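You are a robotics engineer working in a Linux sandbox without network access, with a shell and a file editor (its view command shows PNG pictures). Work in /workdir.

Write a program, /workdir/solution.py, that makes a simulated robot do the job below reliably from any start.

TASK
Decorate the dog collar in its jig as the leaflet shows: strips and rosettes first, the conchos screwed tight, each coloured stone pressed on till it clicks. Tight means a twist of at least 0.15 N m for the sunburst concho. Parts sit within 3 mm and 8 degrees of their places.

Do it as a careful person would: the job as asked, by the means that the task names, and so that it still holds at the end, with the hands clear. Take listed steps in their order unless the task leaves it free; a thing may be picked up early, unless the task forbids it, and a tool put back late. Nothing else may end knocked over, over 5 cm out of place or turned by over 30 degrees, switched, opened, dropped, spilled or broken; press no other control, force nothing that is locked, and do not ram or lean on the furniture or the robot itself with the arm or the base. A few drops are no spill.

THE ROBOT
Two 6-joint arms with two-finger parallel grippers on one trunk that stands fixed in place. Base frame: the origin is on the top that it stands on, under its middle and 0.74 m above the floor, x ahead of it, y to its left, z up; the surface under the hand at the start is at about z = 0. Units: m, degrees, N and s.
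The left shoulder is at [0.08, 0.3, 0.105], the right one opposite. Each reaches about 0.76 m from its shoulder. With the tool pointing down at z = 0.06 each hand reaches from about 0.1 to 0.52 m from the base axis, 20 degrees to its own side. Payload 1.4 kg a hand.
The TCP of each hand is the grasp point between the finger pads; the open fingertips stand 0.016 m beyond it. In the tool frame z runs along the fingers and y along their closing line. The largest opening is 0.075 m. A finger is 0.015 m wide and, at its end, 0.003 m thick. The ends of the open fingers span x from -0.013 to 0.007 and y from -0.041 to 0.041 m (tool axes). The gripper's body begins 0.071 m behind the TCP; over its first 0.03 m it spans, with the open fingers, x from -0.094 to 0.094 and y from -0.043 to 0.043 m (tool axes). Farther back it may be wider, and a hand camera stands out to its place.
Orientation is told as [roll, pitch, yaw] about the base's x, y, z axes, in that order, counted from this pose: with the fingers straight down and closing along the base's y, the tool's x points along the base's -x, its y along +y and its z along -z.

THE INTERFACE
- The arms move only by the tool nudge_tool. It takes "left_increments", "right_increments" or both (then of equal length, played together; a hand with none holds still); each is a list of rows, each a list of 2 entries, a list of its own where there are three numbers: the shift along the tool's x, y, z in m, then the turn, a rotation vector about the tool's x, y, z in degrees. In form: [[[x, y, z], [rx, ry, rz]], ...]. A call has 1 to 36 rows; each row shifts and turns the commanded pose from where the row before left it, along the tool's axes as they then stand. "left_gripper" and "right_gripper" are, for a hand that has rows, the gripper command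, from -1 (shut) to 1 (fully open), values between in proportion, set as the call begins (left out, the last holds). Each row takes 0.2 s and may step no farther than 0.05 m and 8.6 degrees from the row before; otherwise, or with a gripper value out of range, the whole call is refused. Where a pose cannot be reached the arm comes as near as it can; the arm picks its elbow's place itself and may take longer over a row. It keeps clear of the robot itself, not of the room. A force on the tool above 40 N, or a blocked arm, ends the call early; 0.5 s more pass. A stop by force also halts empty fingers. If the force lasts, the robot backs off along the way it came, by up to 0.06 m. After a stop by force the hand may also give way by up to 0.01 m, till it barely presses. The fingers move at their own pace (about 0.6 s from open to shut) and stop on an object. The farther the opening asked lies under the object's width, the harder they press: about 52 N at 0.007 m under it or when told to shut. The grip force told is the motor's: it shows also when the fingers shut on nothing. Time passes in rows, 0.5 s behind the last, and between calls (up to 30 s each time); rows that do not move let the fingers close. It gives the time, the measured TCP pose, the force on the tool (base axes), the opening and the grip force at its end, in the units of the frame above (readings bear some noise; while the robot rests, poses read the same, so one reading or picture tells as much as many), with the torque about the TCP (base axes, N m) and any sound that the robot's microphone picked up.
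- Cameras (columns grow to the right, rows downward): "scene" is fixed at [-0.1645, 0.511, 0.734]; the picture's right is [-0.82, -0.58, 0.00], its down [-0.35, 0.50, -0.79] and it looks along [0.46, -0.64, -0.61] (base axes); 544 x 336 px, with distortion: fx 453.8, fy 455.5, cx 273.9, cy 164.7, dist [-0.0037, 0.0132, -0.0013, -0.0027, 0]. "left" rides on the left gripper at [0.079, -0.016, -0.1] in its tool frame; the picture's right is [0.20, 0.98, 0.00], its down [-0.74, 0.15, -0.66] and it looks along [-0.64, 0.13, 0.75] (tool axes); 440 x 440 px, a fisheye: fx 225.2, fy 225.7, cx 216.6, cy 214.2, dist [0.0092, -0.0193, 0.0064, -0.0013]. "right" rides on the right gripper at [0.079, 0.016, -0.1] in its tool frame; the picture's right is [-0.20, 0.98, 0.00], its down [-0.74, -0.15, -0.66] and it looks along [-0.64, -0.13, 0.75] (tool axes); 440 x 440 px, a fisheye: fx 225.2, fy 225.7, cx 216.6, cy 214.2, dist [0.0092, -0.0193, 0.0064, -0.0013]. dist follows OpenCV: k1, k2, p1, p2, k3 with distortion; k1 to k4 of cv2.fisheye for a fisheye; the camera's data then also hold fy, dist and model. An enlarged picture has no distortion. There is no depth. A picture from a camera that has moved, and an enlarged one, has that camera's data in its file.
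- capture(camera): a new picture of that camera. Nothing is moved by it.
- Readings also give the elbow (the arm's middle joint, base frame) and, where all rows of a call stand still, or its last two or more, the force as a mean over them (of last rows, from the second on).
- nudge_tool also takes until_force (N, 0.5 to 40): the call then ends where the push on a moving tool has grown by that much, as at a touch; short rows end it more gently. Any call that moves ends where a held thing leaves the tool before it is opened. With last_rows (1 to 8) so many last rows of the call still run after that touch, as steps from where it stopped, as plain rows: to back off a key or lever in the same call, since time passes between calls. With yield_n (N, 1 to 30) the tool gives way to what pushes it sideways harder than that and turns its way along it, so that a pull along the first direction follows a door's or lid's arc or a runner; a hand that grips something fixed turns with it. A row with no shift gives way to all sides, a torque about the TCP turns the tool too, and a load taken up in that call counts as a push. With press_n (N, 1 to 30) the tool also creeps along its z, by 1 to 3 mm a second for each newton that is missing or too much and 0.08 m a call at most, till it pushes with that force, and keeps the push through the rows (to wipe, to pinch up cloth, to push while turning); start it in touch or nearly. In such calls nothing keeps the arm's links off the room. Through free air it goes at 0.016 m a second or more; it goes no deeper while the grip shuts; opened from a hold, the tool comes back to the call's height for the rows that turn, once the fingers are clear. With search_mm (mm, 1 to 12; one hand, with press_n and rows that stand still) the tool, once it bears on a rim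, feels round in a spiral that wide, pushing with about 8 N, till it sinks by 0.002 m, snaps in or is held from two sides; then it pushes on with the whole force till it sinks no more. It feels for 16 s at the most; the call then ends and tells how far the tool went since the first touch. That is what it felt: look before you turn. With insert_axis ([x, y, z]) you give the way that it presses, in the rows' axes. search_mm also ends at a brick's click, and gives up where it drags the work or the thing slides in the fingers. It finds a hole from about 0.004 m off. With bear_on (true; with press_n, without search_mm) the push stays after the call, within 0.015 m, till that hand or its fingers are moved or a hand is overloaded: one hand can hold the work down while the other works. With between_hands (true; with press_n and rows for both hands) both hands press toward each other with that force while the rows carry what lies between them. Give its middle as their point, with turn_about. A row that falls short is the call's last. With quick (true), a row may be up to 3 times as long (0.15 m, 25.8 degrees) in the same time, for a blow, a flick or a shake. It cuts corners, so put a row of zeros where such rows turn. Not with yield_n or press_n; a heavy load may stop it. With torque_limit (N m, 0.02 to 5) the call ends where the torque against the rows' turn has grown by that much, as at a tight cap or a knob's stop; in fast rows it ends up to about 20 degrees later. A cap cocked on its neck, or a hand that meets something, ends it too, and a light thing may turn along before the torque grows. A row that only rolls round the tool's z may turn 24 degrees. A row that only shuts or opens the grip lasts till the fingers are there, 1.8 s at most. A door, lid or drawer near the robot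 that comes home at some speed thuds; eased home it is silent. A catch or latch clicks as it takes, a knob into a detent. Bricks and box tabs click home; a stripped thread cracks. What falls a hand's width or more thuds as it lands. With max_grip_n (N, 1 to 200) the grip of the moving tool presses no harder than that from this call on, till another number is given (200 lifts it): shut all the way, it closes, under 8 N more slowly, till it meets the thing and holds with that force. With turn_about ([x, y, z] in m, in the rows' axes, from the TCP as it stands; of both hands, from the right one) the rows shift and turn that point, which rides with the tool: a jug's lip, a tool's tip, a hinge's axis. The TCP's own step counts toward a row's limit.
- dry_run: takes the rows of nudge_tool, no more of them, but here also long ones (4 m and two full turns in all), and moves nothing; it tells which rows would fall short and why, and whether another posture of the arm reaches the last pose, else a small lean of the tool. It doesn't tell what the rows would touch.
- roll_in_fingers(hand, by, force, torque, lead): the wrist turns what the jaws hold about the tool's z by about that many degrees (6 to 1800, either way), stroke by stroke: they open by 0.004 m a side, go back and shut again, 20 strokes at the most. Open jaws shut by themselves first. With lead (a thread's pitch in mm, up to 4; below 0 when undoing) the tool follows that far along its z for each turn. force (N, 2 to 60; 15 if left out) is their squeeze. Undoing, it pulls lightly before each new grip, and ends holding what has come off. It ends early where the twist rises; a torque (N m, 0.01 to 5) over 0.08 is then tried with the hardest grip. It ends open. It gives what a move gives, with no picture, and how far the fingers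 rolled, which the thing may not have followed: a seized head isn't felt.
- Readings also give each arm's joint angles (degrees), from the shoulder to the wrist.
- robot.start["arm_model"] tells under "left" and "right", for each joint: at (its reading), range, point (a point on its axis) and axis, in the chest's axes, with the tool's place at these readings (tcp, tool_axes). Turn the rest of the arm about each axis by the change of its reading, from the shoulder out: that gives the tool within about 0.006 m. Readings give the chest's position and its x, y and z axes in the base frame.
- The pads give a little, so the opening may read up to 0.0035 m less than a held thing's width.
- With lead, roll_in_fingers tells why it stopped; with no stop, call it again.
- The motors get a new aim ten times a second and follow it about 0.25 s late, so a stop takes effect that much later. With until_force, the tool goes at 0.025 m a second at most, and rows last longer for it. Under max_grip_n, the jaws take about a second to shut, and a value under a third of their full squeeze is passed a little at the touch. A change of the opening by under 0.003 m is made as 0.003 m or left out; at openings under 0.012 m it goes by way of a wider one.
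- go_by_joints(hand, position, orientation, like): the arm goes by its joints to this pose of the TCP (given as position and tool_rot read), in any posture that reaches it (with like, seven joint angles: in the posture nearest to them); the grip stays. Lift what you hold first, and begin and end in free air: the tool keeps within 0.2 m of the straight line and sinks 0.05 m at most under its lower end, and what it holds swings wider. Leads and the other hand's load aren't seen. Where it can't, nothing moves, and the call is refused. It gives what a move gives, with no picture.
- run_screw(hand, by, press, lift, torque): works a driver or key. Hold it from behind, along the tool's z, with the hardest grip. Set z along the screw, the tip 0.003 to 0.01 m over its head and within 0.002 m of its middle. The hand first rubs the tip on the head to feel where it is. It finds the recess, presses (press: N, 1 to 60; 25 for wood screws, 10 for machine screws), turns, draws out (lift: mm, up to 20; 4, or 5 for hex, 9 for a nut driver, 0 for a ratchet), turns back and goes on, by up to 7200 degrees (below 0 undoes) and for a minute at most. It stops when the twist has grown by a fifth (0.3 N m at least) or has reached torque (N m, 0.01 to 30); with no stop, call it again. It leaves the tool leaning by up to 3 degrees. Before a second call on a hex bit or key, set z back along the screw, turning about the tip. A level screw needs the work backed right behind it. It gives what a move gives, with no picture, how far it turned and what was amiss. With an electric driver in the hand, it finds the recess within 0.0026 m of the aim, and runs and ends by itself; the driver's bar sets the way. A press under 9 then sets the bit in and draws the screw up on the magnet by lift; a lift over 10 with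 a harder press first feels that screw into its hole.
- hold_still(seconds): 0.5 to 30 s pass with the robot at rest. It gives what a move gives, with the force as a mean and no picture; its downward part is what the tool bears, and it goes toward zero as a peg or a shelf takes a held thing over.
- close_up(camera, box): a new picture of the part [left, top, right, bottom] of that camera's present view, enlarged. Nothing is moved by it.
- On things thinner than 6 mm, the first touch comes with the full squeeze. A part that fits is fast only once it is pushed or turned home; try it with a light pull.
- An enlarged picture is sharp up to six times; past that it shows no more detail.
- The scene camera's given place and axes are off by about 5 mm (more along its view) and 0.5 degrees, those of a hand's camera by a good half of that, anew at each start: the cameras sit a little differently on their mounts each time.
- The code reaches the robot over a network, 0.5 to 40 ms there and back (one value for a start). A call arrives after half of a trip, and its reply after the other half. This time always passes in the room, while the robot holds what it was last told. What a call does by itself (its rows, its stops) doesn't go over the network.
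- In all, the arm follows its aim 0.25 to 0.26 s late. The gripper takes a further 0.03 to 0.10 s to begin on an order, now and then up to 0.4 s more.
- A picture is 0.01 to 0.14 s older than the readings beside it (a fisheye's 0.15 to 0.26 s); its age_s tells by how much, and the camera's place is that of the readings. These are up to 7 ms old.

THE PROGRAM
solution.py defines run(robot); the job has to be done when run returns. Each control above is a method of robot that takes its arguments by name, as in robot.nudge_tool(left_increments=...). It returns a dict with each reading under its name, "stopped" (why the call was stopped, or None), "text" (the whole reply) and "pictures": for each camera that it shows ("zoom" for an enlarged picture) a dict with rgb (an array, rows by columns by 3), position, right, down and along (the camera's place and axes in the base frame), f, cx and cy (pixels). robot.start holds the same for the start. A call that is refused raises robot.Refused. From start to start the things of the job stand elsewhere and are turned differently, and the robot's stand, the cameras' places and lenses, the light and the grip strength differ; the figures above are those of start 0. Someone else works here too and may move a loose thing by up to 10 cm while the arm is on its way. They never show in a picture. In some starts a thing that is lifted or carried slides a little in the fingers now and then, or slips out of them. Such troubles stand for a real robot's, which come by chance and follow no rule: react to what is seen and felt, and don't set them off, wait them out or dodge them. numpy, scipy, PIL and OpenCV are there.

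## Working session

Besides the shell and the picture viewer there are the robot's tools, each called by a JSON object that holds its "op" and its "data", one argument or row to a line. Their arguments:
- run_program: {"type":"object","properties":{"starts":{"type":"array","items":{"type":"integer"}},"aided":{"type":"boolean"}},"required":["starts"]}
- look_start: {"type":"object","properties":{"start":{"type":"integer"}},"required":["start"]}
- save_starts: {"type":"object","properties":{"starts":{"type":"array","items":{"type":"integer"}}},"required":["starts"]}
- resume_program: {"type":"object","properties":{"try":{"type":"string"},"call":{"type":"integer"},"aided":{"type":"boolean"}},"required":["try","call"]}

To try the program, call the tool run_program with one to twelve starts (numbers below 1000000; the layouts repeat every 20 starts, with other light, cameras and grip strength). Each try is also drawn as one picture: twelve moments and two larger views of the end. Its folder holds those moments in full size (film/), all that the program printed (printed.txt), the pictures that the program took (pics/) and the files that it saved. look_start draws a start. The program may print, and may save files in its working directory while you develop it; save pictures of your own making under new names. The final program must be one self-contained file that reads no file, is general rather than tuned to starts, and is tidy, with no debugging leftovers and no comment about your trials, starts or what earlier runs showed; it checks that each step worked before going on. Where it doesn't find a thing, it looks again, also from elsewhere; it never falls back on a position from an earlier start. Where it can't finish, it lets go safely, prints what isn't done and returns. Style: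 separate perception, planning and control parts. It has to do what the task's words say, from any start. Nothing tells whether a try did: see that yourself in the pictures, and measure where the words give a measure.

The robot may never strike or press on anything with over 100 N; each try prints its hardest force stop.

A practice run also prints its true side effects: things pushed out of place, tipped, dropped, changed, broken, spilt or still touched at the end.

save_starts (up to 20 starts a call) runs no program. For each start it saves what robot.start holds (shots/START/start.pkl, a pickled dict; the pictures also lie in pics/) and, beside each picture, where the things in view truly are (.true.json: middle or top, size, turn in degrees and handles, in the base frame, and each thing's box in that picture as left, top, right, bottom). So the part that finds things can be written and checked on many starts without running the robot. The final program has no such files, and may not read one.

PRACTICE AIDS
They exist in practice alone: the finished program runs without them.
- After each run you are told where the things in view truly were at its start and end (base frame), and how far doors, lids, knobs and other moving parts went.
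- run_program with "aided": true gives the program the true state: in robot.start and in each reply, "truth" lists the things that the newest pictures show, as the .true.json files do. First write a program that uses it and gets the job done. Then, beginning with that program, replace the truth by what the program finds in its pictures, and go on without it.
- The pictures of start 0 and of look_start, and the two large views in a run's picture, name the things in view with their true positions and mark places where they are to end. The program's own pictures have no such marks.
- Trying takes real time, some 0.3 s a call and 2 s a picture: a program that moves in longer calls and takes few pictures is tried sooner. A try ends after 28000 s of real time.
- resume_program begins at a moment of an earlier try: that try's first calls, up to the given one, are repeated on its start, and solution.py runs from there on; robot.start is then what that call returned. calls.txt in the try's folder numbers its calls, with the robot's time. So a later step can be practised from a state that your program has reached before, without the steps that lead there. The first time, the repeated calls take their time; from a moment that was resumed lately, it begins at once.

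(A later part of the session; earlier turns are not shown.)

```bash
cd /workdir; cat src/a_base.py src/b_shapes.py
```

```text
"""Decorates the dog collar in its jig: strips, rosettes, conchos, stones.

The file has five parts: geometry, the shapes of the things, perception, planning and
control. All poses are 4 x 4 matrices in the bench frame, whose origin lies on the table
under the collar's middle post, with y along the collar toward the buckle and z up.
"""
from contextlib import suppress
from copy import copy
from dataclasses import dataclass, field
from functools import lru_cache, partial
from itertools import combinations, product

import cv2
import numpy as np
from scipy.ndimage import distance_transform_edt, gaussian_filter1d
from scipy.spatial import ConvexHull
from scipy.spatial.transform import Rotation

# ======================================================================================
# Geometry
# ======================================================================================

MM = 0.001
DEG = np.pi / 180
UP = np.array([0.0, 0.0, 1.0])
TOOL_DOWN = np.diag([-1.0, 1.0, -1.0])
HANDS = ("right", "left")


def unit(vectors):
    vectors = np.asarray(vectors, float)
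    return vectors / np.maximum(np.linalg.norm(vectors, axis=-1, keepdims=True), 1e-12)


def rotation(vector):
    return cv2.Rodrigues(np.asarray(vector, float))[0]


def rotation_vector(matrix):
    return Rotation.from_matrix(matrix).as_rotvec()


def pose(position=(0, 0, 0), axes=np.eye(3)):
    result = np.eye(4)
    result[:3, :3], result[:3, 3] = axes, position
    return result


def squared(axes):
    """The rotation whose columns are nearest to these rounded axes."""
    left, _, right = np.linalg.svd(np.array(axes, float).T)
    return left @ right


def inverse(frame):
    return np.linalg.inv(frame)


def apply(frame, points):
    return np.asarray(points) @ frame[:3, :3].T + frame[:3, 3]


def shifted(frame, shift):
    return pose(shift) @ frame


def motion(twist, pivot):
    """The rigid motion that turns by twist[3:] about the pivot and shifts by twist[:3]."""
    turn = rotation(twist[3:])
    return pose(pivot + twist[:3] - turn @ pivot, turn)


def twist_of(frame, pivot):
    return np.r_[apply(frame, pivot) - pivot, rotation_vector(frame[:3, :3])]


def difference(goal, frame):
    return twist_of(goal @ inverse(frame), frame[:3, 3])


def angle_between(a, b):
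    return float(np.arccos(np.clip(unit(a) @ unit(b), -1, 1)))


def turn_onto(a, b):
    """The smallest rotation that brings direction a to direction b."""
    axis = np.cross(a, b)
    if np.linalg.norm(axis) < 1e-9:
        axis = np.cross(a, [0.6, 0.8, 0.01])
    return rotation(unit(axis) * angle_between(a, b))


def yaw_of(frame):
    return float(np.arctan2(frame[1, 0], frame[0, 0]))


def wrapped(angle, period=2 * np.pi):
    return (angle + period / 2) % period - period / 2


def circle(radius, height, count, phase=0.0):
    angles = phase + np.arange(count) * 2 * np.pi / count
    return np.c_[radius * np.cos(angles), radius * np.sin(angles), np.full(count, height)]


def level_grid(xs, ys, spacing, height):
    x, y = np.meshgrid(np.arange(*xs, spacing), np.arange(*ys, spacing), indexing="ij")
    return np.stack([x, y, np.full(x.shape, height)], -1)


def spread(shift, turn):
    """A diagonal covariance of a twist from its standard deviations."""
    return np.diag(np.r_[np.broadcast_to(shift, 3), np.broadcast_to(turn, 3)] ** 2)


class Chain:
    """The forward and inverse kinematics of one arm, as its readings tell them."""

    JOINTS = [0, 1, 3, 4, 5, 6]

    def __init__(self, start, hand):
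        model = start["arm_model"][hand]
        chest = np.array([0.0, 0.0, start["chest position"][2]])
        self.rest = np.array(model["at"])[self.JOINTS] * DEG
        self.limits = np.array(model["range"])[self.JOINTS] * DEG
        self.points = np.array(model["point"])[self.JOINTS] + chest
        self.axes = unit(np.array(model["axis"])[self.JOINTS])
        self.tool = pose(model["tcp"] + chest, squared(model["tool_axes"]))

    def solve(self, joints):
        """The tool's pose, and the axis and a point on the axis of each joint."""
        turn, shift = np.eye(3), np.zeros(3)
        axes, points = np.empty((6, 3)), np.empty((6, 3))
        for i, angle in enumerate(joints - self.rest):
            axes[i], points[i] = turn @ self.axes[i], turn @ self.points[i] + shift
            turn = turn @ rotation(self.axes[i] * angle)
            shift = points[i] - turn @ self.points[i]
        return pose(shift, turn) @ self.tool, axes, points

    def forward(self, joints):
        return self.solve(joints)[0]

    def jacobian(self, joints):
        tool, axes, points = self.solve(joints)
        return np.vstack([np.cross(axes, tool[:3, 3] - points).T, axes.T])

    def guess(self, goal):
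        """An elbow-up posture that faces the goal."""
        reach = goal[:2, 3] - self.points[0, :2]
        heading = np.arctan2(reach[1], reach[0])
        roll = wrapped(yaw_of(goal @ pose(axes=TOOL_DOWN)) - heading)
        signs = np.sign(self.axes[:, 2])
        return np.array([heading * signs[0], 0.5, 1.6, 1.0, np.pi / 2, roll * signs[5]])

    def backward(self, goal, joints=None):
        """The joint angles that reach the goal, or None; the limits are not checked."""
        joints = np.array(self.guess(goal) if joints is None else joints)
        for _ in range(25):
            tool, axes, points = self.solve(joints)
            error = np.r_[goal[:3, 3] - tool[:3, 3],
                          cv2.Rodrigues(goal[:3, :3] @ tool[:3, :3].T)[0].ravel()]
            if np.abs(error).max() < 2e-5:
                return joints
            jacobian = np.vstack([np.cross(axes, tool[:3, 3] - points).T, axes.T])
            step = np.linalg.solve(jacobian.T @ jacobian + 1e-6 * np.eye(6), jacobian.T @ error)
            joints += step * min(1.0, 0.5 / np.abs(step).max())
        return None

    def margin(self, joints):
        """How far the posture keeps from the nearest joint limit."""
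        return min((joints - self.limits[:, 0]).min(), (self.limits[:, 1] - joints).min())

    def ramp(self, start, end, stride=0.03, turn=6 * DEG):
        """Postures from one to another, with the tool's place on a straight line."""
        first, last = self.forward(start), self.forward(end)
        shift = last[:3, 3] - first[:3, 3]
        count = int(max(np.linalg.norm(shift) / stride, np.abs(end - start).max() / turn,
                        np.linalg.norm(difference(last, first)[3:]) / turn)) + 1
        postures = []
        for share in np.arange(1, count + 1) / count:
            between = start + share * (end - start)
            frame = self.forward(between)
            frame[:3, 3] = first[:3, 3] + share * shift
            straight = self.backward(frame, between)
            fits = straight is not None and self.margin(straight) > 0
            postures.append(straight if fits else between)
        return postures


class Hull:
    """A convex solid."""

    def __init__(self, corners):
        self.corners = np.asarray(corners, float)
        planes = np.unique(ConvexHull(self.corners).equations.round(7), axis=0)
        self.normals, self.offsets = planes[:, :3], planes[:, 3]

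    @staticmethod
    def box(xs, ys, top, bottom=-0.02):
        return Hull([[x, y, z] for x in xs for y in ys for z in (bottom, top)])

    @property
    def top(self):
        return self.corners[:, 2].max()

    def moved(self, frame):
        hull = copy(self)
        hull.corners, hull.normals = apply(frame, self.corners), self.normals @ frame[:3, :3].T
        hull.offsets = self.offsets - hull.normals @ frame[:3, 3]
        return hull

    def distance(self, points):
        """At most the distance of each point from the solid; below zero inside it."""
        return (points @ self.normals.T + self.offsets).max(axis=1)

    def hides(self, eye, points, margin=0.0):
        """Whether the solid, grown by the margin, lies between the eye and each point."""
        height = self.normals @ eye + self.offsets - margin
        rate = (points - eye) @ self.normals.T
        crossing = -height / np.where(np.abs(rate) < 1e-12, 1e-12, rate)
        enters = np.where(rate < 0, crossing, 0).max(axis=1)
        leaves = np.where(rate >= 0, crossing, 1).min(axis=1)
        return np.maximum(enters, 0) < np.minimum(leaves, 1)


# ======================================================================================
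# The shapes of the things
# ======================================================================================

# Weights of red, green and blue whose sum falls where one leaves a thing of that colour.
BRIGHT = np.array([0.3, 0.4, 0.3])
DARK = np.array([-0.6, -0.3, -0.1])
WOOD = np.array([0.6, 0.4, 0.0])
BRASS = np.array([0.3, 0.1, -1.1])
GOLD = np.array([0.7, 0.45, -1.0])
TINTS = {"red": np.array([0.5, -1.0, 0.5]), "blue": np.array([-0.6, 0.0, 0.6]),
         "teal": np.array([-0.8, 0.4, 0.4]), "white": np.array([0.0, 0.0, 1.0]),
         "silver": np.array([0.0, 0.0, 1.0]), "black": DARK}

# The colours of the things in a usual light.
PALETTE = {"table": (86, 62, 43), "board": (139, 99, 57), "leather": (97, 46, 25),
           "white": (188, 179, 160), "silver": (135, 128, 119), "black": (29, 26, 24),
           "red": (146, 41, 33), "blue": (51, 82, 136), "teal": (39, 133, 141),
           "brass": (104, 65, 20)}


class Edges:
    """Points on edges, each with the edge's direction, its outer side and its colour."""

    def __init__(self, points, along, outward, colour):
        self.points = np.asarray(points, float).reshape(-1, 3)
        self.along, self.outward, self.colour = (
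            np.broadcast_to(np.asarray(value, float), self.points.shape)
            for value in (along, outward, colour))

    def __len__(self):
        return len(self.points)

    def __add__(self, other):
        return Edges(*(np.vstack(pair) for pair in zip(self.columns(), other.columns())))

    def __getitem__(self, chosen):
        return Edges(*(column[chosen] for column in self.columns()))

    def columns(self):
        return self.points, self.along, self.outward, self.colour

    def moved(self, frame):
        turn = frame[:3, :3].T
        return Edges(apply(frame, self.points), self.along @ turn, self.outward @ turn,
                     self.colour)

    def facing(self, eye, normals):
        return ((eye - self.points) * normals).sum(1) > 0

    @staticmethod
    def join(parts):
        return Edges(*(np.vstack(column) for column in zip(*(p.columns() for p in parts))))

    @staticmethod
    def line(start, end, outward, colour, count, spare=0.08):
        start, end = np.asarray(start, float), np.asarray(end, float)
        shares = np.linspace(spare, 1 - spare, count)[:, None]
        return Edges(start + shares * (end - start), unit(end - start), outward, colour)

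    @staticmethod
    def polygon(corners, colour, spacing, inward=False):
        """The sides of a level polygon whose corners run anticlockwise."""
        sides = []
        for start, end in zip(corners, np.roll(corners, -1, axis=0)):
            length = np.linalg.norm(end - start)
            outward = np.cross(unit(end - start), -UP if inward else UP)
            sides.append(Edges.line(start, end, outward, colour, int(length / spacing) + 1,
                                    min(0.25, 0.6 * spacing / length)))
        return Edges.join(sides)

    @staticmethod
    def ring(radius, height, colour, count, inward=False):
        radial = circle(1.0, 0.0, count)
        return Edges(circle(radius, height, count), np.cross(UP, radial),
                     -radial if inward else radial, colour)

    @staticmethod
    def seams(x, ys, z, width, length, colour):
        """Two rows of stitches along y; the width and length are half those of a stitch."""
        outward = circle(1.0, 0.0, 4)
        stitch = Edges(outward * [width, length, 0], np.cross(UP, outward), outward, colour)
        return Edges.join([stitch.moved(pose([side * x, y, z])) for side in (-1, 1) for y in ys])

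    @staticmethod
    def flanks(radius, bottom, top, eye, colour, count):
        """The two lines along which an upright cylinder turns away from the eye."""
        heading = np.arctan2(eye[1], eye[0])
        aside = np.arccos(min(1.0, radius / np.hypot(eye[0], eye[1])))
        radials = [np.array([np.cos(a), np.sin(a), 0]) for a in (heading - aside, heading + aside)]
        return Edges.join([Edges.line(radius * radial + bottom * UP, radius * radial + top * UP,
                                      radial, colour, count, 0.15) for radial in radials])


def rectangle(xs, ys, z):
    return np.array([[xs[0], ys[0], z], [xs[1], ys[0], z], [xs[1], ys[1], z], [xs[0], ys[1], z]])


def within(points, box, grown=0.0):
    xs, ys = box[:2]
    return ((points[..., 0] > xs[0] - grown) & (points[..., 0] < xs[1] + grown)
            & (points[..., 1] > ys[0] - grown) & (points[..., 1] < ys[1] + grown))


class Gripper:
    """The hand in the tool's frame. A finger's corners are told from its pad outward."""

    TIP = 16 * MM
    FULL_OPENING = 75 * MM
    PAD_NEAR, PAD_FAR, PAD_SLANT, NAIL, OUTER, KINK, SHANK = np.array([
        [5.5, 0, 16], [-5.0, 0, 16.2], [-20.1, 0, -0.4], [5.5, 1.47, 16.24],
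        [5.83, 3.2, 15], [6.0, 7.4, -9.7], [6.14, 13.0, -24.2]]) * MM
    END = np.array([[6, 0, 16.2], [6, 3, 16.2], [-5, 0, 16.2], [-5, 3, 16.2], [6, 0, -10],
                    [6, 7.4, -10], [-29, 0, -10], [-29, 6, -10]]) * MM
    ROOT = np.array([[6, 0, -10], [6, 7.4, -10], [-29, 0, -10], [-29, 6, -10], [8, 0, -57],
                     [8, 28, -55], [-90, 0, -57], [-90, 28, -57]]) * MM
    BODY = Hull([[x, y, z] for x in (-0.094, 0.02) for y in (-0.06, 0.06) for z in (-0.062, -0.25)])
    PALM = np.array(list(product((-94, 20), (-43, 43), (-71, -101)))) * MM
    CAMERA = np.array(list(product((60, 94), (-38, 38), (-75, -125)))) * MM
    WRIST = np.array([-44, 0, -165]) * MM

    @classmethod
    @lru_cache(maxsize=64)
    def skin(cls, opening):
        """Points on the hand's surface, closest together at the fingertips."""
        def lines(corners, count):
            return np.vstack([np.linspace(*ends, count) for ends in combinations(corners, 2)])

        def sides(corners, count):
            return np.linspace(lines(corners[:4], 3), lines(corners[4:], 3), count).reshape(-1, 3)

        finger = np.vstack([lines(cls.END[:4], 6), sides(cls.END, 10), sides(cls.ROOT, 12)])
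        finger = np.unique(finger.round(5), axis=0) + [0, opening / 2, 0]
        return np.vstack([finger, finger * [1, -1, 1], lines(cls.CAMERA, 4),
                          level_grid((-0.094, 0.025), (-0.043, 0.045), 10.5 * MM, -0.071).reshape(-1, 3)])

    @classmethod
    @lru_cache(maxsize=64)
    def fingers(cls, opening):
        return [Hull((corners + [0, opening / 2, 0]) * [1, side, 1])
                for corners in (cls.END, cls.ROOT) for side in (-1, 1)]

    @classmethod
    def edges(cls, opening, eye):
        parts = []
        for side in (-1, 1):
            lines = [(cls.OUTER, cls.KINK, [0, 1, 0], 12), (cls.KINK, cls.SHANK, [0, 1, 0], 8),
< truncated lines 373-379 >
...t, end, outward, count in lines]
        return Edges.join(parts)


def prism_outline(top, bottom, eye):
    """The outline of a prism from the edges of its top and bottom faces."""
    wall_shows = top.facing(eye, top.outward)
    if eye[2] < bottom.points[0, 2]:
        wall_shows = ~wall_shows
    return top[~wall_shows] + bottom[wall_shows]


class Bench:
    """The jig and the board beside it: their spans in x and y, and their tops."""

    JIG = ((-0.0341, 0.0341), (-0.2833, 0.2577), 0.0166)
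    TROUGH = ((-0.020, 0.020), (-0.2713, 0.2457), 0.0166)
    BOARD = ((0.0601, 0.1699), (-0.255, 0.2344), 0.008)
    BUCKLE = ((-0.020, 0.020), (0.185, 0.2457), 0.021)
    PEGS = {(0.085, -0.215): "red", (0.085, 0.075): "teal", (0.085, 0.195): "teal"}
    RESTS = [((0.131, 0.159), (y - 0.004, y + 0.004), 0.016) for y in (-0.215, -0.155, 0.135, 0.195)]

    def __init__(self):
        self.jig = Edges.polygon(rectangle(*self.JIG), BRIGHT, 4 * MM)
        self.foot = Edges.polygon(rectangle(*self.JIG[:2], 0.0), BRIGHT, 4 * MM)
        self.trough = Edges.polygon(rectangle(*self.TROUGH), BRIGHT, 4 * MM, inward=True)
        self.board = Edges.polygon(rectangle(*self.BOARD), WOOD, 4 * MM)
        (xs, ys, top), (inner_xs, inner_ys, _) = self.JIG, self.TROUGH
        boxes = [self.BOARD, *self.RESTS, (inner_xs, inner_ys, Collar.TOP)]
        boxes += [(span, ys, top) for span in zip(xs, inner_xs)]
        boxes += [(xs, span, top) for span in zip(ys, inner_ys)]
        peg = Hull(np.vstack([circle(7 * MM, z, 12) for z in (-0.02, 16 * MM)]))
        peg_pin = Hull(np.vstack([circle(2 * MM, z, 8) for z in (0, 21.5 * MM)]))
        pegs = [pose([x, y, 0]) for x, y in self.PEGS]
        self.floors = [Hull.box(*box) for box in boxes] + [peg.moved(at) for at in pegs]
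        self.spikes = [peg_pin.moved(at) for at in pegs] + [Hull.box(*self.BUCKLE)]

    def edges(self, eye):
        towards = eye - self.jig.points
        wall = (towards * self.jig.outward).sum(1) / towards[:, 2]
        return (self.jig[(wall < 0) | (wall > 0.35)] + self.foot[wall > 0.35] + self.board
                + self.trough[~self.trough.facing(eye, self.trough.outward)])

    @classmethod
    def height(cls, points, grown=0.0):
        return np.select([within(points, cls.JIG, grown), within(points, cls.BOARD, grown)],
                         [cls.JIG[2], cls.BOARD[2]], 0.0)

    @classmethod
    def paint(cls, points):
        """The rough colours of the bench seen from above, with the rosettes on their pegs."""
        places = [np.linalg.norm(points[..., :2] - peg, axis=-1) < 0.017 for peg in cls.PEGS]
        places += [within(points, box) for box in (cls.TROUGH, cls.JIG, cls.BOARD)]
        colours = [PALETTE[name] for name in (*cls.PEGS.values(), "leather", "white", "board")]
        return np.select([place[..., None] for place in places], np.array(colours),
                         np.array(PALETTE["table"])).astype(np.float32)


class Pin:
    """A pin or post on the collar; above its neck it is chamfered."""

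    def __init__(self, y, radius, neck, top, colour):
        self.y, self.radius, self.neck, self.top, self.colour = y, radius, neck, top, colour
        self.solid = Hull(np.vstack([circle(radius, z, 8) for z in (0, top)]) + [0, y, 0])

    def edges(self, eye):
        eye = eye - [0, self.y, 0]
        foot, neck = (Edges.ring(self.radius, z, self.colour, 16) for z in (Collar.TOP, self.neck))
        nearness = foot.outward @ unit(eye * [1, 1, 0])
        edges = (Edges.flanks(self.radius, Collar.TOP, self.neck, eye, self.colour, 6)
                 + foot[nearness > 0.3] + neck[(nearness < -0.1) & (nearness > -0.8)])
        return edges.moved(pose([0, self.y, 0]))


class Collar:
    """The strap in the jig, with its pins, posts and two rows of stitches."""

    TOP = 14.3 * MM
    PIN = (1.96 * MM, 20.0 * MM, 22.2 * MM, np.array([-0.25, 1.0, -1.0]))
    POST = (2.54 * MM, 20.95 * MM, 22.8 * MM, TINTS["silver"])
    PINS = (-0.160, -0.128, -0.096, 0.096, 0.128, 0.160)
    POSTS = (-0.054, 0.0, 0.054)

    def __init__(self):
        self.pins = ([Pin(y, *self.PIN) for y in self.PINS]
                     + [Pin(y, *self.POST) for y in self.POSTS])
        self.stitches = Edges.seams(16.47 * MM, (1.55 + 4.01 * np.arange(-52, 45)) * MM, 14.35 * MM,
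                                    0.39 * MM, 1.49 * MM, np.array([-0.3, 0.6, 0.6]))

    def pin_edges(self, eye):
        return Edges.join([pin.edges(eye) for pin in self.pins])


class Dome:
    """The cap of an upright spheroid, from the height of its foot to that of its top."""

    def __init__(self, radius, centre, foot, top, tint):
        self.centre, self.semi_axes = centre * UP, np.array([radius, radius, top - centre])
        self.foot = Edges.ring(radius * np.sqrt(1 - ((foot - centre) / (top - centre)) ** 2), foot, tint, 48)
        rings = [circle(np.cos(angle), np.sin(angle), 16) for angle in np.linspace(0, 1.4, 5)]
        self.solid = Hull(np.vstack(rings) * self.semi_axes + self.centre)

    def showing(self, edges, eye, least=0.0):
        """Those of the edges on the dome whose slope faces the eye."""
        normals = unit((edges.points - self.centre) / self.semi_axes ** 2)
        return edges[(normals * unit(eye - edges.points)).sum(1) > least]

    def outline(self, eye):
        scaled, tint = (eye - self.centre) / self.semi_axes, self.foot.colour[0]
        near = 1 / np.linalg.norm(scaled)
        rim = Edges.ring(np.sqrt(1 - near ** 2), near, tint, 48).moved(pose(axes=turn_onto(UP, scaled)))
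        rim = Edges(self.centre + rim.points * self.semi_axes, rim.along * self.semi_axes,
                    unit(rim.outward / self.semi_axes), tint)
        return rim[rim.points[:, 2] > self.foot.points[0, 2]]


class Stone:
    """A brass cup with a coloured dome.

    Every part's frame has z up from its underside. RADIUS is half the width that the
    fingers grip, WAIST the height of the middle of that wall and SPAN half the length.
    PLAY is its room on the pin, YAW its turn there, and period the turn after which it
    looks the same.
    """

    name = "stone"
    COLOURS = ("red", "blue", "white")
    RADIUS, BEZEL, SHOULDER, HEIGHT = 8 * MM, 7.15 * MM, 7.78 * MM, 12.15 * MM
    DOME, DOME_CENTRE, HOLE = 6.89 * MM, 7.72 * MM, 2.4 * MM
    WAIST, SPAN, PLAY, YAW, period = 3.6 * MM, RADIUS, 0.4 * MM, 0.0, 0.0

    def __init__(self, colour):
        self.colour = colour
        self.dome = Dome(self.DOME, self.DOME_CENTRE, self.SHOULDER, self.HEIGHT, TINTS[colour])
        self.cup = Hull(np.vstack([circle(self.RADIUS, z, 24) for z in (0, self.BEZEL)]))
        self.solid = Hull(np.vstack([self.cup.corners, self.dome.solid.corners]))

    def edges(self, eye, up=UP):
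        tint, chamfer = (BRASS, 0.0) if eye[2] > 0 else (GOLD, 0.5 * MM)
        bezel, base = (Edges.ring(self.RADIUS, z, tint, 40) for z in (self.BEZEL, chamfer))
        wall = bezel.facing(eye, bezel.outward)
        cup = Edges.flanks(self.RADIUS, 0.0, self.BEZEL, eye, tint, 5)
        if eye[2] > 0:
            cup += base[wall] + bezel[~wall] + Edges(bezel.points, bezel.along, -UP, WOOD)[wall]
        else:
            cup += base + bezel[wall] + Edges.ring(self.HOLE, 0.0, BRIGHT, 16, inward=True)
        dome = self.dome.outline(eye) + self.dome.showing(self.dome.foot, eye)
        return (dome[~self.cup.hides(eye, dome.points, -0.1 * MM)]
                + cup[~self.dome.solid.hides(eye, cup.points, 0.3 * MM * (eye[2] > 0))])

    outline = edges


class Concho:
    """A silver disc with a fluted wall and twelve dark rays on its shallow dome."""

    name = "concho"
    RADIUS, SHOULDER, HEIGHT, HOLE = 13.5 * MM, 7.6 * MM, 11 * MM, 2.85 * MM
    # Radius and height along its section, from the middle of its back to the dome.
    PROFILE = np.array([[0, 0], [12.9, 0], [13.5, 0.6], [13.5, 7.6], [12.6, 8.3], [9, 9.9]]) * MM
    RAY = (2.69 * MM, 8.23 * MM, 11.81 * MM, 0.83 * MM)
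    RAY_HEIGHTS = (11.13 * MM, 10.12 * MM, 8.47 * MM)
    WAIST, SPAN, PLAY, YAW, period = 3.8 * MM, RADIUS, 0.2 * MM, 0.0, np.pi / 6

    def __init__(self, colour="silver"):
        self.colour = colour
        self.body = Hull(np.vstack([circle(self.RADIUS, z, 24) for z in (0, self.SHOULDER)]))
        self.solid = Hull(np.vstack([self.body.corners, circle(4 * MM, self.HEIGHT, 8)]))
        self.dome = Dome(12.6 * MM, 7.3 * MM, 8.3 * MM, 11.2 * MM, TINTS[colour])
        (inner, middle, outer, width), heights = self.RAY, self.RAY_HEIGHTS
        ray = Edges.join([Edges.line([end, 0.15 * side * width, z], [middle, side * width, heights[1]],
                                     [0, side, 0], DARK, 2, 0.3)
                          for end, z in ((inner, heights[0]), (outer, heights[2]))
                          for side in (-1, 1)])
        self.rays = Edges.join([ray.moved(pose(axes=rotation(k * self.period * UP)))
                                for k in range(12)])

    def outline(self, eye):
        return Edges.ring(self.RADIUS, self.SHOULDER * (eye[2] > 0), TINTS["silver"], 72)

    @staticmethod
    def shines(points, normals, eye, up):
        """Whether a mirror at each of the points shows the eye the sky."""
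        sight = unit(eye - points)
        cosines = (normals * sight).sum(1)
        return (cosines > 0.05) & ((2 * cosines[:, None] * normals - sight) @ up > 0.05)

    def lit_wall(self, eye, up):
        wall = circle(self.RADIUS, self.WAIST, 96)
        return wall[self.shines(wall, unit(wall * [1, 1, 0]), eye, up)]

    def edges(self, eye, up):
        """Being a mirror, it stands out only where one face shines and the next doesn't."""
        if unit(eye - self.WAIST * UP)[2] > 0.55 and up[2] > 0.7:
            return self.outline(eye) + self.rays
        hole = Edges.ring(self.HOLE, 0.0, TINTS["silver"], 16, inward=True)
        edges = [self.dome.showing(self.rays, eye, 0.3), hole[self.shines(hole.points, -UP, eye, up)]]
        slopes = unit(np.diff(self.PROFILE, axis=0))
        for corner, before, after in zip(self.PROFILE[1:], slopes, slopes[1:]):
            rim = Edges.ring(*corner, TINTS["silver"], 96)
            first, second = (self.shines(rim.points, z * rim.outward - r * UP, eye, up)
                             for r, z in (before, after))
            edges += [Edges(rim.points, rim.along, r * rim.outward + z * UP, rim.colour)[ends]
                      for (r, z), ends in ((before, first & ~second), (-after, second & ~first))]
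        return Edges.join(edges)


class Rosette:
    """A leather disc with sixteen scallops."""

    name = "rosette"
    RADIUS, SCALLOP, HEIGHT, HOLE = 18.27 * MM, 1.55 * MM, 3 * MM, 2.95 * MM
    WAIST, SPAN, PLAY, YAW, period = 1.5 * MM, RADIUS, 0.5 * MM, np.pi / 16, np.pi / 8

    def __init__(self, colour):
        self.colour = colour
        self.solid = Hull(np.vstack([circle(self.RADIUS, z, 16) for z in (0, self.HEIGHT)]))
        angles = (np.arange(16)[:, None] + np.linspace(-0.34, 0.34, 5)).ravel() * self.period
        points, ahead = self.border(angles), self.border(angles + 1e-4)
        along = unit(ahead - points)
        self.bottom = Edges(points, along, np.cross(along, UP), TINTS[colour])
        self.top = self.bottom.moved(pose(self.HEIGHT * UP))

    def border(self, angles):
        radii = self.RADIUS - self.SCALLOP * (1 - np.abs(np.cos(8 * angles)))
        return np.c_[radii * np.cos(angles), radii * np.sin(angles), 0 * angles]

    def edges(self, eye, up):
        hole = Edges.ring(self.HOLE, self.HEIGHT * (eye[2] > 0), TINTS[self.colour], 16, True)
        edges = prism_outline(self.top, self.bottom, eye)
        clear = np.abs((unit(eye * [1, 1, 0]) * unit(edges.points * [1, 1, 0])).sum(1)) > 0.35
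        return edges[clear | (np.abs(edges.points[:, 2] - self.HEIGHT * (eye[2] > 0)) < 1e-6)] + hole


class Strip:
    """A black leather strip along y with pointed ends and three holes."""

    name = "strip"
    RADIUS, SIDE, POINT, HEIGHT = 12.86 * MM, 40.8 * MM, 49.15 * MM, 3 * MM
    HOLE, PITCH = 2.96 * MM, 32 * MM
    WAIST, SPAN, PLAY, YAW, period = 1.5 * MM, POINT, 1 * MM, 0.0, np.pi

    def __init__(self, colour="black"):
        self.colour = colour
        half = np.array([[self.RADIUS, -self.SIDE, 0], [self.RADIUS, self.SIDE, 0],
                         [0, self.POINT, 0]])
        self.bottom = Edges.polygon(np.vstack([half, -half]), DARK, 2 * MM)
        self.top = self.bottom.moved(pose(self.HEIGHT * UP))
        self.solid = Hull(np.vstack([half, -half, half + self.HEIGHT * UP, self.HEIGHT * UP - half]))
        self.holes = [Edges.join([Edges.ring(self.HOLE, z, DARK, 10, True).moved(pose([0, y, 0]))
                                  for y in (-self.PITCH, 0, self.PITCH)]) for z in (self.HEIGHT, 0)]
        self.stitches = Edges.seams(10.8 * MM, 4.01 * MM * np.arange(-9.5, 10), self.HEIGHT,
                                    0.39 * MM, 1.49 * MM, 2 * BRIGHT)

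    def outline(self, eye):
        return prism_outline(self.top, self.bottom, eye)

    def edges(self, eye, up):
        holes = prism_outline(*self.holes, eye)
        across = np.abs((unit((eye - holes.points) * [1, 1, 0]) * holes.outward).sum(1))
        return self.outline(eye) + holes[across > 0.6] + self.stitches


@dataclass(eq=False)
class Seat:
    """The place of one part on the collar: over the pin at y, with its underside at height."""

    shape: object
    y: float
    height: float
    base: object = None

    @property
    def frame(self):
        """The seated part's pose on the collar."""
        return pose([0, self.y, self.height], rotation(self.shape.YAW * UP))

    @property
    def entry(self):
        """The height of the top of the pin or post."""
        return (Collar.POST if self.y in Collar.POSTS else Collar.PIN)[2]

    @property
    def threaded(self):
        """The height at which the part comes to rest on its pin before it is fastened."""
        return self.height + {"concho": 2.8 * MM, "stone": 1.3 * MM}.get(self.shape.name, 0.0)

    def takes(self, shape):
        return (shape.name, shape.colour) == (self.shape.name, self.shape.colour)

    def __str__(self):
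        return f"the {self.shape.colour} {self.shape.name} {self.y / MM:+.0f} mm from the middle"


def leaflet_steps():
    """The seats in the leaflet's order: strips, rosettes, conchos, then the stones."""
    upper = Collar.TOP + 2.8 * MM
    strips = {side: Seat(Strip(), side * 0.128, Collar.TOP) for side in (1, -1)}
    rosettes = [Seat(Rosette(colour), y, Collar.TOP)
                for y, colour in zip(Collar.POSTS[::-1], ("teal", "red", "teal"))]
    conchos = [Seat(Concho(), rosette.y, upper, rosette) for rosette in rosettes]
    stones = [Seat(Stone(colour), y, upper, strips[np.sign(y)]) for y, colour
              in zip(Collar.PINS[::-1], ("blue", "red", "white", "white", "red", "blue"))]
    return [*strips.values(), *rosettes, *conchos, *stones]
```

```bash
cd /workdir; cat src/c_picture.py
```

```text
# ======================================================================================
# Perception
# ======================================================================================

class Picture:
    """One picture and its lens. Points are given in the camera's frame."""

    def __init__(self, data):
        self.rgb = np.asarray(data["rgb"], np.float32)
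        self.focal = np.array([data["f"], data.get("fy") or data["f"]])
        self.centre = np.array([data["cx"], data["cy"]])
        self.size = np.array(self.rgb.shape[1::-1])
        self.fisheye = data.get("model") == "fisheye"
        self.distortion = data.get("dist")
        self.stated_pose = pose(data["position"],
                                squared([data["right"], data["down"], data["along"]]))

    def bend(self, angles):
        k, square = self.distortion, angles ** 2
        return angles * (1 + square * (k[0] + square * (k[1] + square * (k[2] + square * k[3]))))

    def project(self, points):
        plane, depth = points[..., :2], points[..., 2:]
        if self.fisheye:
            radius = np.maximum(np.linalg.norm(plane, axis=-1, keepdims=True), 1e-12)
            return self.centre + self.focal * plane / radius * self.bend(
                np.minimum(np.arctan2(radius, depth), 1.4))
        plane = plane / np.maximum(depth, 1e-3)
        if self.distortion is not None:
            k1, k2, p1, p2, k3 = self.distortion
            square = np.minimum((plane ** 2).sum(-1, keepdims=True), 1.0)
            plane = (plane * (1 + square * (k1 + square * (k2 + square * k3)))
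                     + 2 * plane * (plane @ [[p2], [p1]]) + square * [p2, p1])
        return self.centre + self.focal * plane

    def shows(self, pixels, border=3.0):
        inside = ((pixels > border) & (pixels < self.size - 1 - border)).all(-1)
        if self.fisheye:
            inside &= np.linalg.norm((pixels - self.centre) / self.focal, axis=-1) < 1.0
        return inside

    def sample(self, pixels, image=None):
        pixels = np.asarray(pixels, np.float32)
        grid = pixels.reshape(len(pixels), -1, 2)
        values = cv2.remap(self.rgb if image is None else image, grid, None, cv2.INTER_LINEAR,
                           borderMode=cv2.BORDER_REPLICATE)
        return values.reshape(pixels.shape[:-1] + (-1,))

    def find_edges(self, pixels, normals, colours, reach):
        """Seeks along each normal for a fall of its colour: the offset and the steepness."""
        step, rim = 0.5, 6
        offsets = step * np.arange(-np.ceil(reach / step) - rim, np.ceil(reach / step) + rim + 1)
        lines = pixels[:, None] + offsets[:, None] * normals[:, None]
        aside = normals[:, None, ::-1] * [1.2, -1.2]
        profile = sum(self.sample(lines + side * aside) for side in (-1, 0, 1)) / 3
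        fall = -gaussian_filter1d((profile * colours[:, None]).sum(-1), max(1.6, reach / 5),
                                  axis=1, order=1)[:, rim - 1:1 - rim] / step
        offsets = offsets[rim:-rim]
        before, here, after = fall[:, :-2], fall[:, 1:-1], fall[:, 2:]
        peaks = np.where((here >= before) & (here > after), np.maximum(here, 0), 0)
        best = (np.sqrt(peaks) * np.exp(-0.5 * (offsets / reach) ** 2)).argmax(1)
        at = np.arange(len(best)), best
        curvature = np.minimum(before[at] - 2 * here[at] + after[at], -1e-6)
        fine = np.clip(0.5 * (before[at] - after[at]) / curvature, -1, 1)
        return offsets[best] + step * fine, peaks[at]


@dataclass
class Look:
    """Pictures from one place of a camera, the widest first, and what hides things there."""

    pictures: list
    camera: np.ndarray
    blockers: list = field(default_factory=list)
    up: np.ndarray = field(default_factory=UP.copy)

    @property
    def eye(self):
        return self.camera[:3, 3]

    def local(self, points):
        return (points - self.eye) @ self.camera[:3, :3]

    def hidden(self, points, margin=0.5 * MM):
        """Whether a blocker, a solid with its pose in the camera's frame, hides each point."""
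        local, hidden = self.local(points), np.zeros(len(points), bool)
        for solid, frame in self.blockers:
            into = inverse(frame)
            hidden |= solid.hides(into[:3, 3], apply(into, local), margin)
        return hidden

    def features(self, points):
        """The colour features that the sharpest picture shows at these points."""
        picture = self.pictures[-1]
        return colour_features(picture.sample(picture.project(self.local(points))))

    def measure(self, edges, reach, pivot):
        """Seeks each edge in the sharpest picture that shows it.

        Gives for each edge in view how its place in the picture changes with a twist about
        the pivot, how far off it was found (both in pixels), and the steepness there.
        """
        edges = edges[~self.hidden(edges.points, 0.5 * MM + 0.3 * reach)]
        rows = [np.empty((0, 9))]
        for picture in sorted(self.pictures, key=lambda p: -p.focal[0]):
            shown = picture.shows(picture.project(self.local(edges.points)))
            if not shown.any():
                continue
            seen, edges = edges[shown], edges[~shown]
            pixels = picture.project(self.local(seen.points))
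            slopes = np.stack([picture.project(self.local(seen.points + 1e-5 * axis)) - pixels
                               for axis in np.eye(3)], -1) / 1e-5
            normals = unit(np.einsum("nij,nj->ni", slopes, seen.along))[:, ::-1] * [1, -1]
            pulls = np.einsum("ni,nij->nj", normals, slopes)
            sides = np.where((pulls * seen.outward).sum(1, keepdims=True) < 0, -1, 1)
            span = max(1.5, reach * picture.focal[0] / np.linalg.norm(pivot - self.eye))
            offsets, steepness = picture.find_edges(pixels, normals * sides, seen.colour, span)
            pulls *= sides
            rows.append(np.c_[pulls, np.cross(seen.points - pivot, pulls), offsets,
                              steepness * max(1.0, span / 8), np.full(len(seen), span)])
        return np.vstack(rows)


@dataclass
class Fit:
    """A rigid motion that lays a shape on the pictures, and how well they bear it out."""

    motion: np.ndarray
    information: np.ndarray
    in_view: int
    matched: int

    @property
    def support(self):
        return self.matched / max(self.in_view, 1)

    @property
    def score(self):
        """The support, with less credit to a shape of which little is in view."""
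        return self.matched / (self.in_view + 20)


def fit_edges(looks, edges_from, pivot, covariance, reaches):
    """Moves a shape till its edges, as edges_from(eye) gives them, meet those in the looks.

    The covariance is that of the shape's twist about the pivot beforehand; the reaches
    tell, round by round, how far from its place an edge is sought.
    """
    prior, twist = np.linalg.inv(covariance), np.zeros(6)
    for reach in reaches:
        moved = motion(twist, pivot)
        rows = np.vstack([look.measure(edges_from(apply(inverse(moved), look.eye)).moved(moved),
                                       reach, apply(moved, pivot)) for look in looks])
        found = rows[rows[:, 7] > 1.5]
        slopes, offsets, noise = found[:, :6], found[:, 6], np.maximum(0.5, found[:, 8] / 4)
        trust = 0.3 * np.minimum(1.0, found[:, 7] / 6) / noise ** 2
        step = np.zeros(6)
        for softness in (4, 2, 1, 1, 1):
            weights = trust / (1 + ((offsets - slopes @ step) / (softness * noise)) ** 2)
            information = slopes.T @ (slopes * weights[:, None])
            step = np.linalg.solve(information + prior,
                                   slopes.T @ (weights * offsets) - prior @ twist)
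        twist = twist_of(motion(step, apply(moved, pivot)) @ moved, pivot)
    matched = (np.abs(offsets - slopes @ step) < 1.6 * noise) & (found[:, 7] > 3)
    return Fit(motion(twist, pivot), information, len(rows), int(matched.sum()))


# --------------------------------------------------------------------------------------
# Finding the bench, and the cameras on it
# --------------------------------------------------------------------------------------

def colour_features(rgb):
    """Brightness and two measures of hue, all of which only shift with the light."""
    logs = np.log(np.asarray(rgb, np.float32) + 12)
    return logs @ np.array([[0.3, 1.0, 1.5], [0.4, 0.0, -3.0], [0.3, -1.0, 1.5]], np.float32)


def find_bench(look):
    """The bench's pose in the look's frame, from a top view of the table, and its score."""
    spacing, picture = 4 * MM, look.pictures[0]
    table = level_grid((-0.1, 0.72), (-0.8, 0.8), spacing, 0.01)
    pixels = picture.project(look.local(table))
    view = colour_features(picture.sample(pixels))
    shown = picture.shows(pixels)
    view[~shown] = np.median(view[shown], axis=0)
    best = (-1.0, np.eye(4))
    for yaw in np.arange(-30, 31, 2) * DEG:
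        turned = pose(axes=rotation(yaw * UP))
        corners = apply(turned, rectangle((-0.05, 0.185), (-0.3, 0.275), 0))
        spans = np.c_[corners.min(0), corners.max(0)]
        patch = level_grid(spans[0], spans[1], spacing, 0)
        on_bench = apply(inverse(turned), patch)
        model = colour_features(Bench.paint(on_bench))
        inside = within(on_bench, ((-0.05, 0.185), (-0.3, 0.275))).astype(np.float32)
        model = (model - model[inside > 0].mean(0)) * inside[..., None]
        scores = cv2.matchTemplate(view, model, cv2.TM_CCOEFF_NORMED) / np.sqrt(inside.mean())
        at = np.unravel_index(scores.argmax(), scores.shape)
        if scores[at] > best[0]:
            best = (float(scores[at]), shifted(turned, (table[at] - patch[0, 0]) * [1, 1, 0]))
    return best[1], best[0]


def match_bench(look, pivot, covariance):
    """The motion of the bench, within the covariance, that best matches its colours."""
    picture, random = look.pictures[0], np.random.default_rng(0)
    points = random.uniform([-0.06, -0.32, 0], [0.2, 0.29, 0], (3000, 3))
    points[:, 2] = Bench.height(points)
    points = points[picture.shows(picture.project(look.local(points)), 15)
                    & ~look.hidden(points, 8 * MM)
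                    & (np.linalg.norm(points - look.eye, axis=1) < 0.45)][:500]
    if len(points) < 100:
        return np.eye(4)
    model = colour_features(Bench.paint(points))
    model = unit((model - model.mean(0)).ravel())
    prior, mean, scatter = np.linalg.inv(covariance), np.zeros(6), 1.5 * covariance
    for blur, count in ((5, 1500), (4, 700), (3, 500), (2, 400), (1.5, 300), (1.2, 300), (1, 300)):
        image = colour_features(cv2.GaussianBlur(picture.rgb, (0, 0), blur))
        twists = random.multivariate_normal(mean, scatter, count)
        turns = Rotation.from_rotvec(twists[:, 3:]).as_matrix().transpose(0, 2, 1)
        places = pivot + twists[:, None, :3] + (points - pivot) @ turns
        seen = picture.sample(picture.project(look.local(places)), image)
        scores = unit((seen - seen.mean(1, keepdims=True)).reshape(count, -1)) @ model
        scores -= 0.002 * np.einsum("ni,ij,nj->n", twists, prior, twists)
        elite = twists[np.argsort(-scores)[:25]]
        mean, scatter = elite[:10].mean(0), 1.3 * np.cov(elite.T) + 0.002 * covariance
    return motion(mean, pivot)


class ArmModel:
    """Where the tool and its camera truly are for given joint readings, learnt from looks.

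    The unknowns are an offset of each joint, a shift of the arm's foot, a turn of the
    tool and the sag of shoulder and elbow. What the newest look shows beyond them is
    kept as a correction.
    """

    DOUBT = np.r_[np.array([2, 1, 1, 4, 4, 4]) * DEG, 0.02, 0.03, 0.012, np.full(3, 0.3 * DEG),
                  np.full(2, 1.5 * DEG)]
    ROUGHNESS = spread(0.7 * MM, 0.15 * DEG)

    def __init__(self, chain, base, mount):
        self.chain, self.base, self.mount = chain, base, mount
        self.values, self.covariance = np.zeros(len(self.DOUBT)), np.diag(self.DOUBT ** 2)
        self.correction = np.eye(4)
        self.sightings = []

    def levers(self, joints):
        tool, _, points = self.chain.solve(joints)
        return np.linalg.norm(tool[:2, 3] - points[1:3, :2], axis=1) - 0.25

    def offsets(self, joints):
        return self.values[:6] + np.r_[0, self.values[12:] * self.levers(joints), 0, 0, 0]

    def plain(self, joints):
        return (shifted(self.base, self.values[6:9])
                @ self.chain.forward(joints + self.offsets(joints))
                @ pose(axes=rotation(self.values[9:12])))

    def tool(self, joints):
        return self.correction @ self.plain(joints)

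    def joints_for(self, tool, near=None):
        goal = (inverse(self.correction @ shifted(self.base, self.values[6:9])) @ tool
                @ pose(axes=rotation(-self.values[9:12])))
        true = self.chain.backward(goal, None if near is None else near + self.values[:6])
        return None if true is None else true - self.offsets(true - self.values[:6])

    def jacobian(self, joints):
        """How the tool's twist in the bench frame follows the joints."""
        return np.kron(np.eye(2), self.base[:3, :3]) @ self.chain.jacobian(joints + self.values[:6])

    def sensitivity(self, joints):
        by_joints = self.jacobian(joints)
        by_turn = np.vstack([np.zeros((3, 3)), self.plain(joints)[:3, :3]])
        return np.c_[by_joints, np.eye(6, 3), by_turn, by_joints[:, 1:3] * self.levers(joints)]

    def uncertainty(self, joints):
        slopes = self.sensitivity(joints)
        return slopes @ self.covariance @ slopes.T + self.ROUGHNESS

    def learn(self, joints, camera, information):
        """Takes in where a look found the camera, with that finding's information."""
        weight = np.linalg.inv(np.linalg.inv(information + np.linalg.inv(spread(0.05, 0.2)))
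                               + self.ROUGHNESS)
        self.sightings = [old for old in self.sightings[-80:]
                          if np.abs(old[0] - joints).max() > 4 * DEG] + [(joints, camera, weight)]
        for _ in range(3 if len(self.sightings) < 8 else 1):
            normal, pull = np.diag(self.DOUBT ** -2.0), -self.values / self.DOUBT ** 2
            for posture, seen, weight in self.sightings:
                slopes = self.sensitivity(posture)
                error = difference(seen @ inverse(self.mount), self.plain(posture))
                if len(self.sightings) > 6:
                    weight = weight / (1 + error @ weight @ error / 30)
                normal, pull = normal + slopes.T @ weight @ slopes, pull + slopes.T @ weight @ error
            self.covariance = np.linalg.inv(normal)
            self.values = self.values + self.covariance @ pull
        self.correction = camera @ inverse(self.mount) @ inverse(self.plain(joints))


def slide_bench(look, doubt):
    """The shift of the bench along its length that best matches its colours."""
    picture = look.pictures[0]
    points = level_grid((-0.032, 0.168), (-0.42, 0.4), 4 * MM, 0.0).reshape(-1, 3)
    points[:, 2] = Bench.height(points * [1, 0, 0])
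    pixels = picture.project(look.local(points))
    shown = picture.shows(pixels) & ~look.hidden(points, 4 * MM)
    if shown.sum() < 200:
        return np.eye(4)
    points, seen = points[shown], colour_features(picture.sample(pixels[shown]))
    seen = unit((seen - seen.mean(0)).ravel())

    def score(shift):
        model = colour_features(Bench.paint(points - [0, shift, 0]))
        return seen @ unit((model - model.mean(0)).ravel()) - 0.001 * (shift / doubt) ** 2

    return pose([0, max(np.arange(-4 * doubt, 4 * doubt, 2 * MM), key=score), 0])


def locate_camera(look, pivot, covariance, edges_from):
    """Corrects the look's camera pose by the bench's edges; None where they don't fit."""
    def attempt(camera, reaches):
        trial = Look(look.pictures, camera, look.blockers)
        fit = fit_edges([trial], edges_from, pivot, 4 * covariance, np.array(reaches) * MM)
        trial.camera = inverse(fit.motion) @ camera
        return fit, trial

    doubt = np.sqrt(np.linalg.eigvalsh(covariance[:3, :3]).max())
    tries = [attempt(look.camera, (4, 2, 1, 0.5, 0.3))] if doubt < 3 * MM else []
    if not tries or tries[0][0].support < 0.6:
        wider = covariance + spread(3 * MM, 0.7 * DEG)
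        for start in (np.eye(4), match_bench(look, pivot, wider)):
            _, trial = attempt(inverse(start) @ look.camera, (10, 7, 4, 2, 1))
            slide = slide_bench(trial, max(doubt, 4 * MM))
            tries.append(attempt(inverse(slide) @ trial.camera, (4, 2, 1, 0.5, 0.3)))
    fit, trial = max(tries, key=lambda tried: tried[0].matched)
    if fit.support < (0.45 if doubt < 3 * MM else 0.65) or fit.matched < 60:
        return None
    look.camera = trial.camera
    return fit


def fit_mount(views, opening, mount):
    """The camera's true pose on the hand, from views of the open fingers; None if they fail."""
    fit = fit_edges([Look(pictures, mount) for pictures in views],
                    lambda eye: Gripper.edges(opening, eye), Gripper.TIP * UP,
                    spread(3 * MM, 0.3 * DEG), np.array([7, 6, 4, 2.5, 1.5, 0.8, 0.4, 0.3]) * MM)
    fit_mount.fit = fit
    return inverse(fit.motion) @ mount if fit.support > 0.5 else None
```

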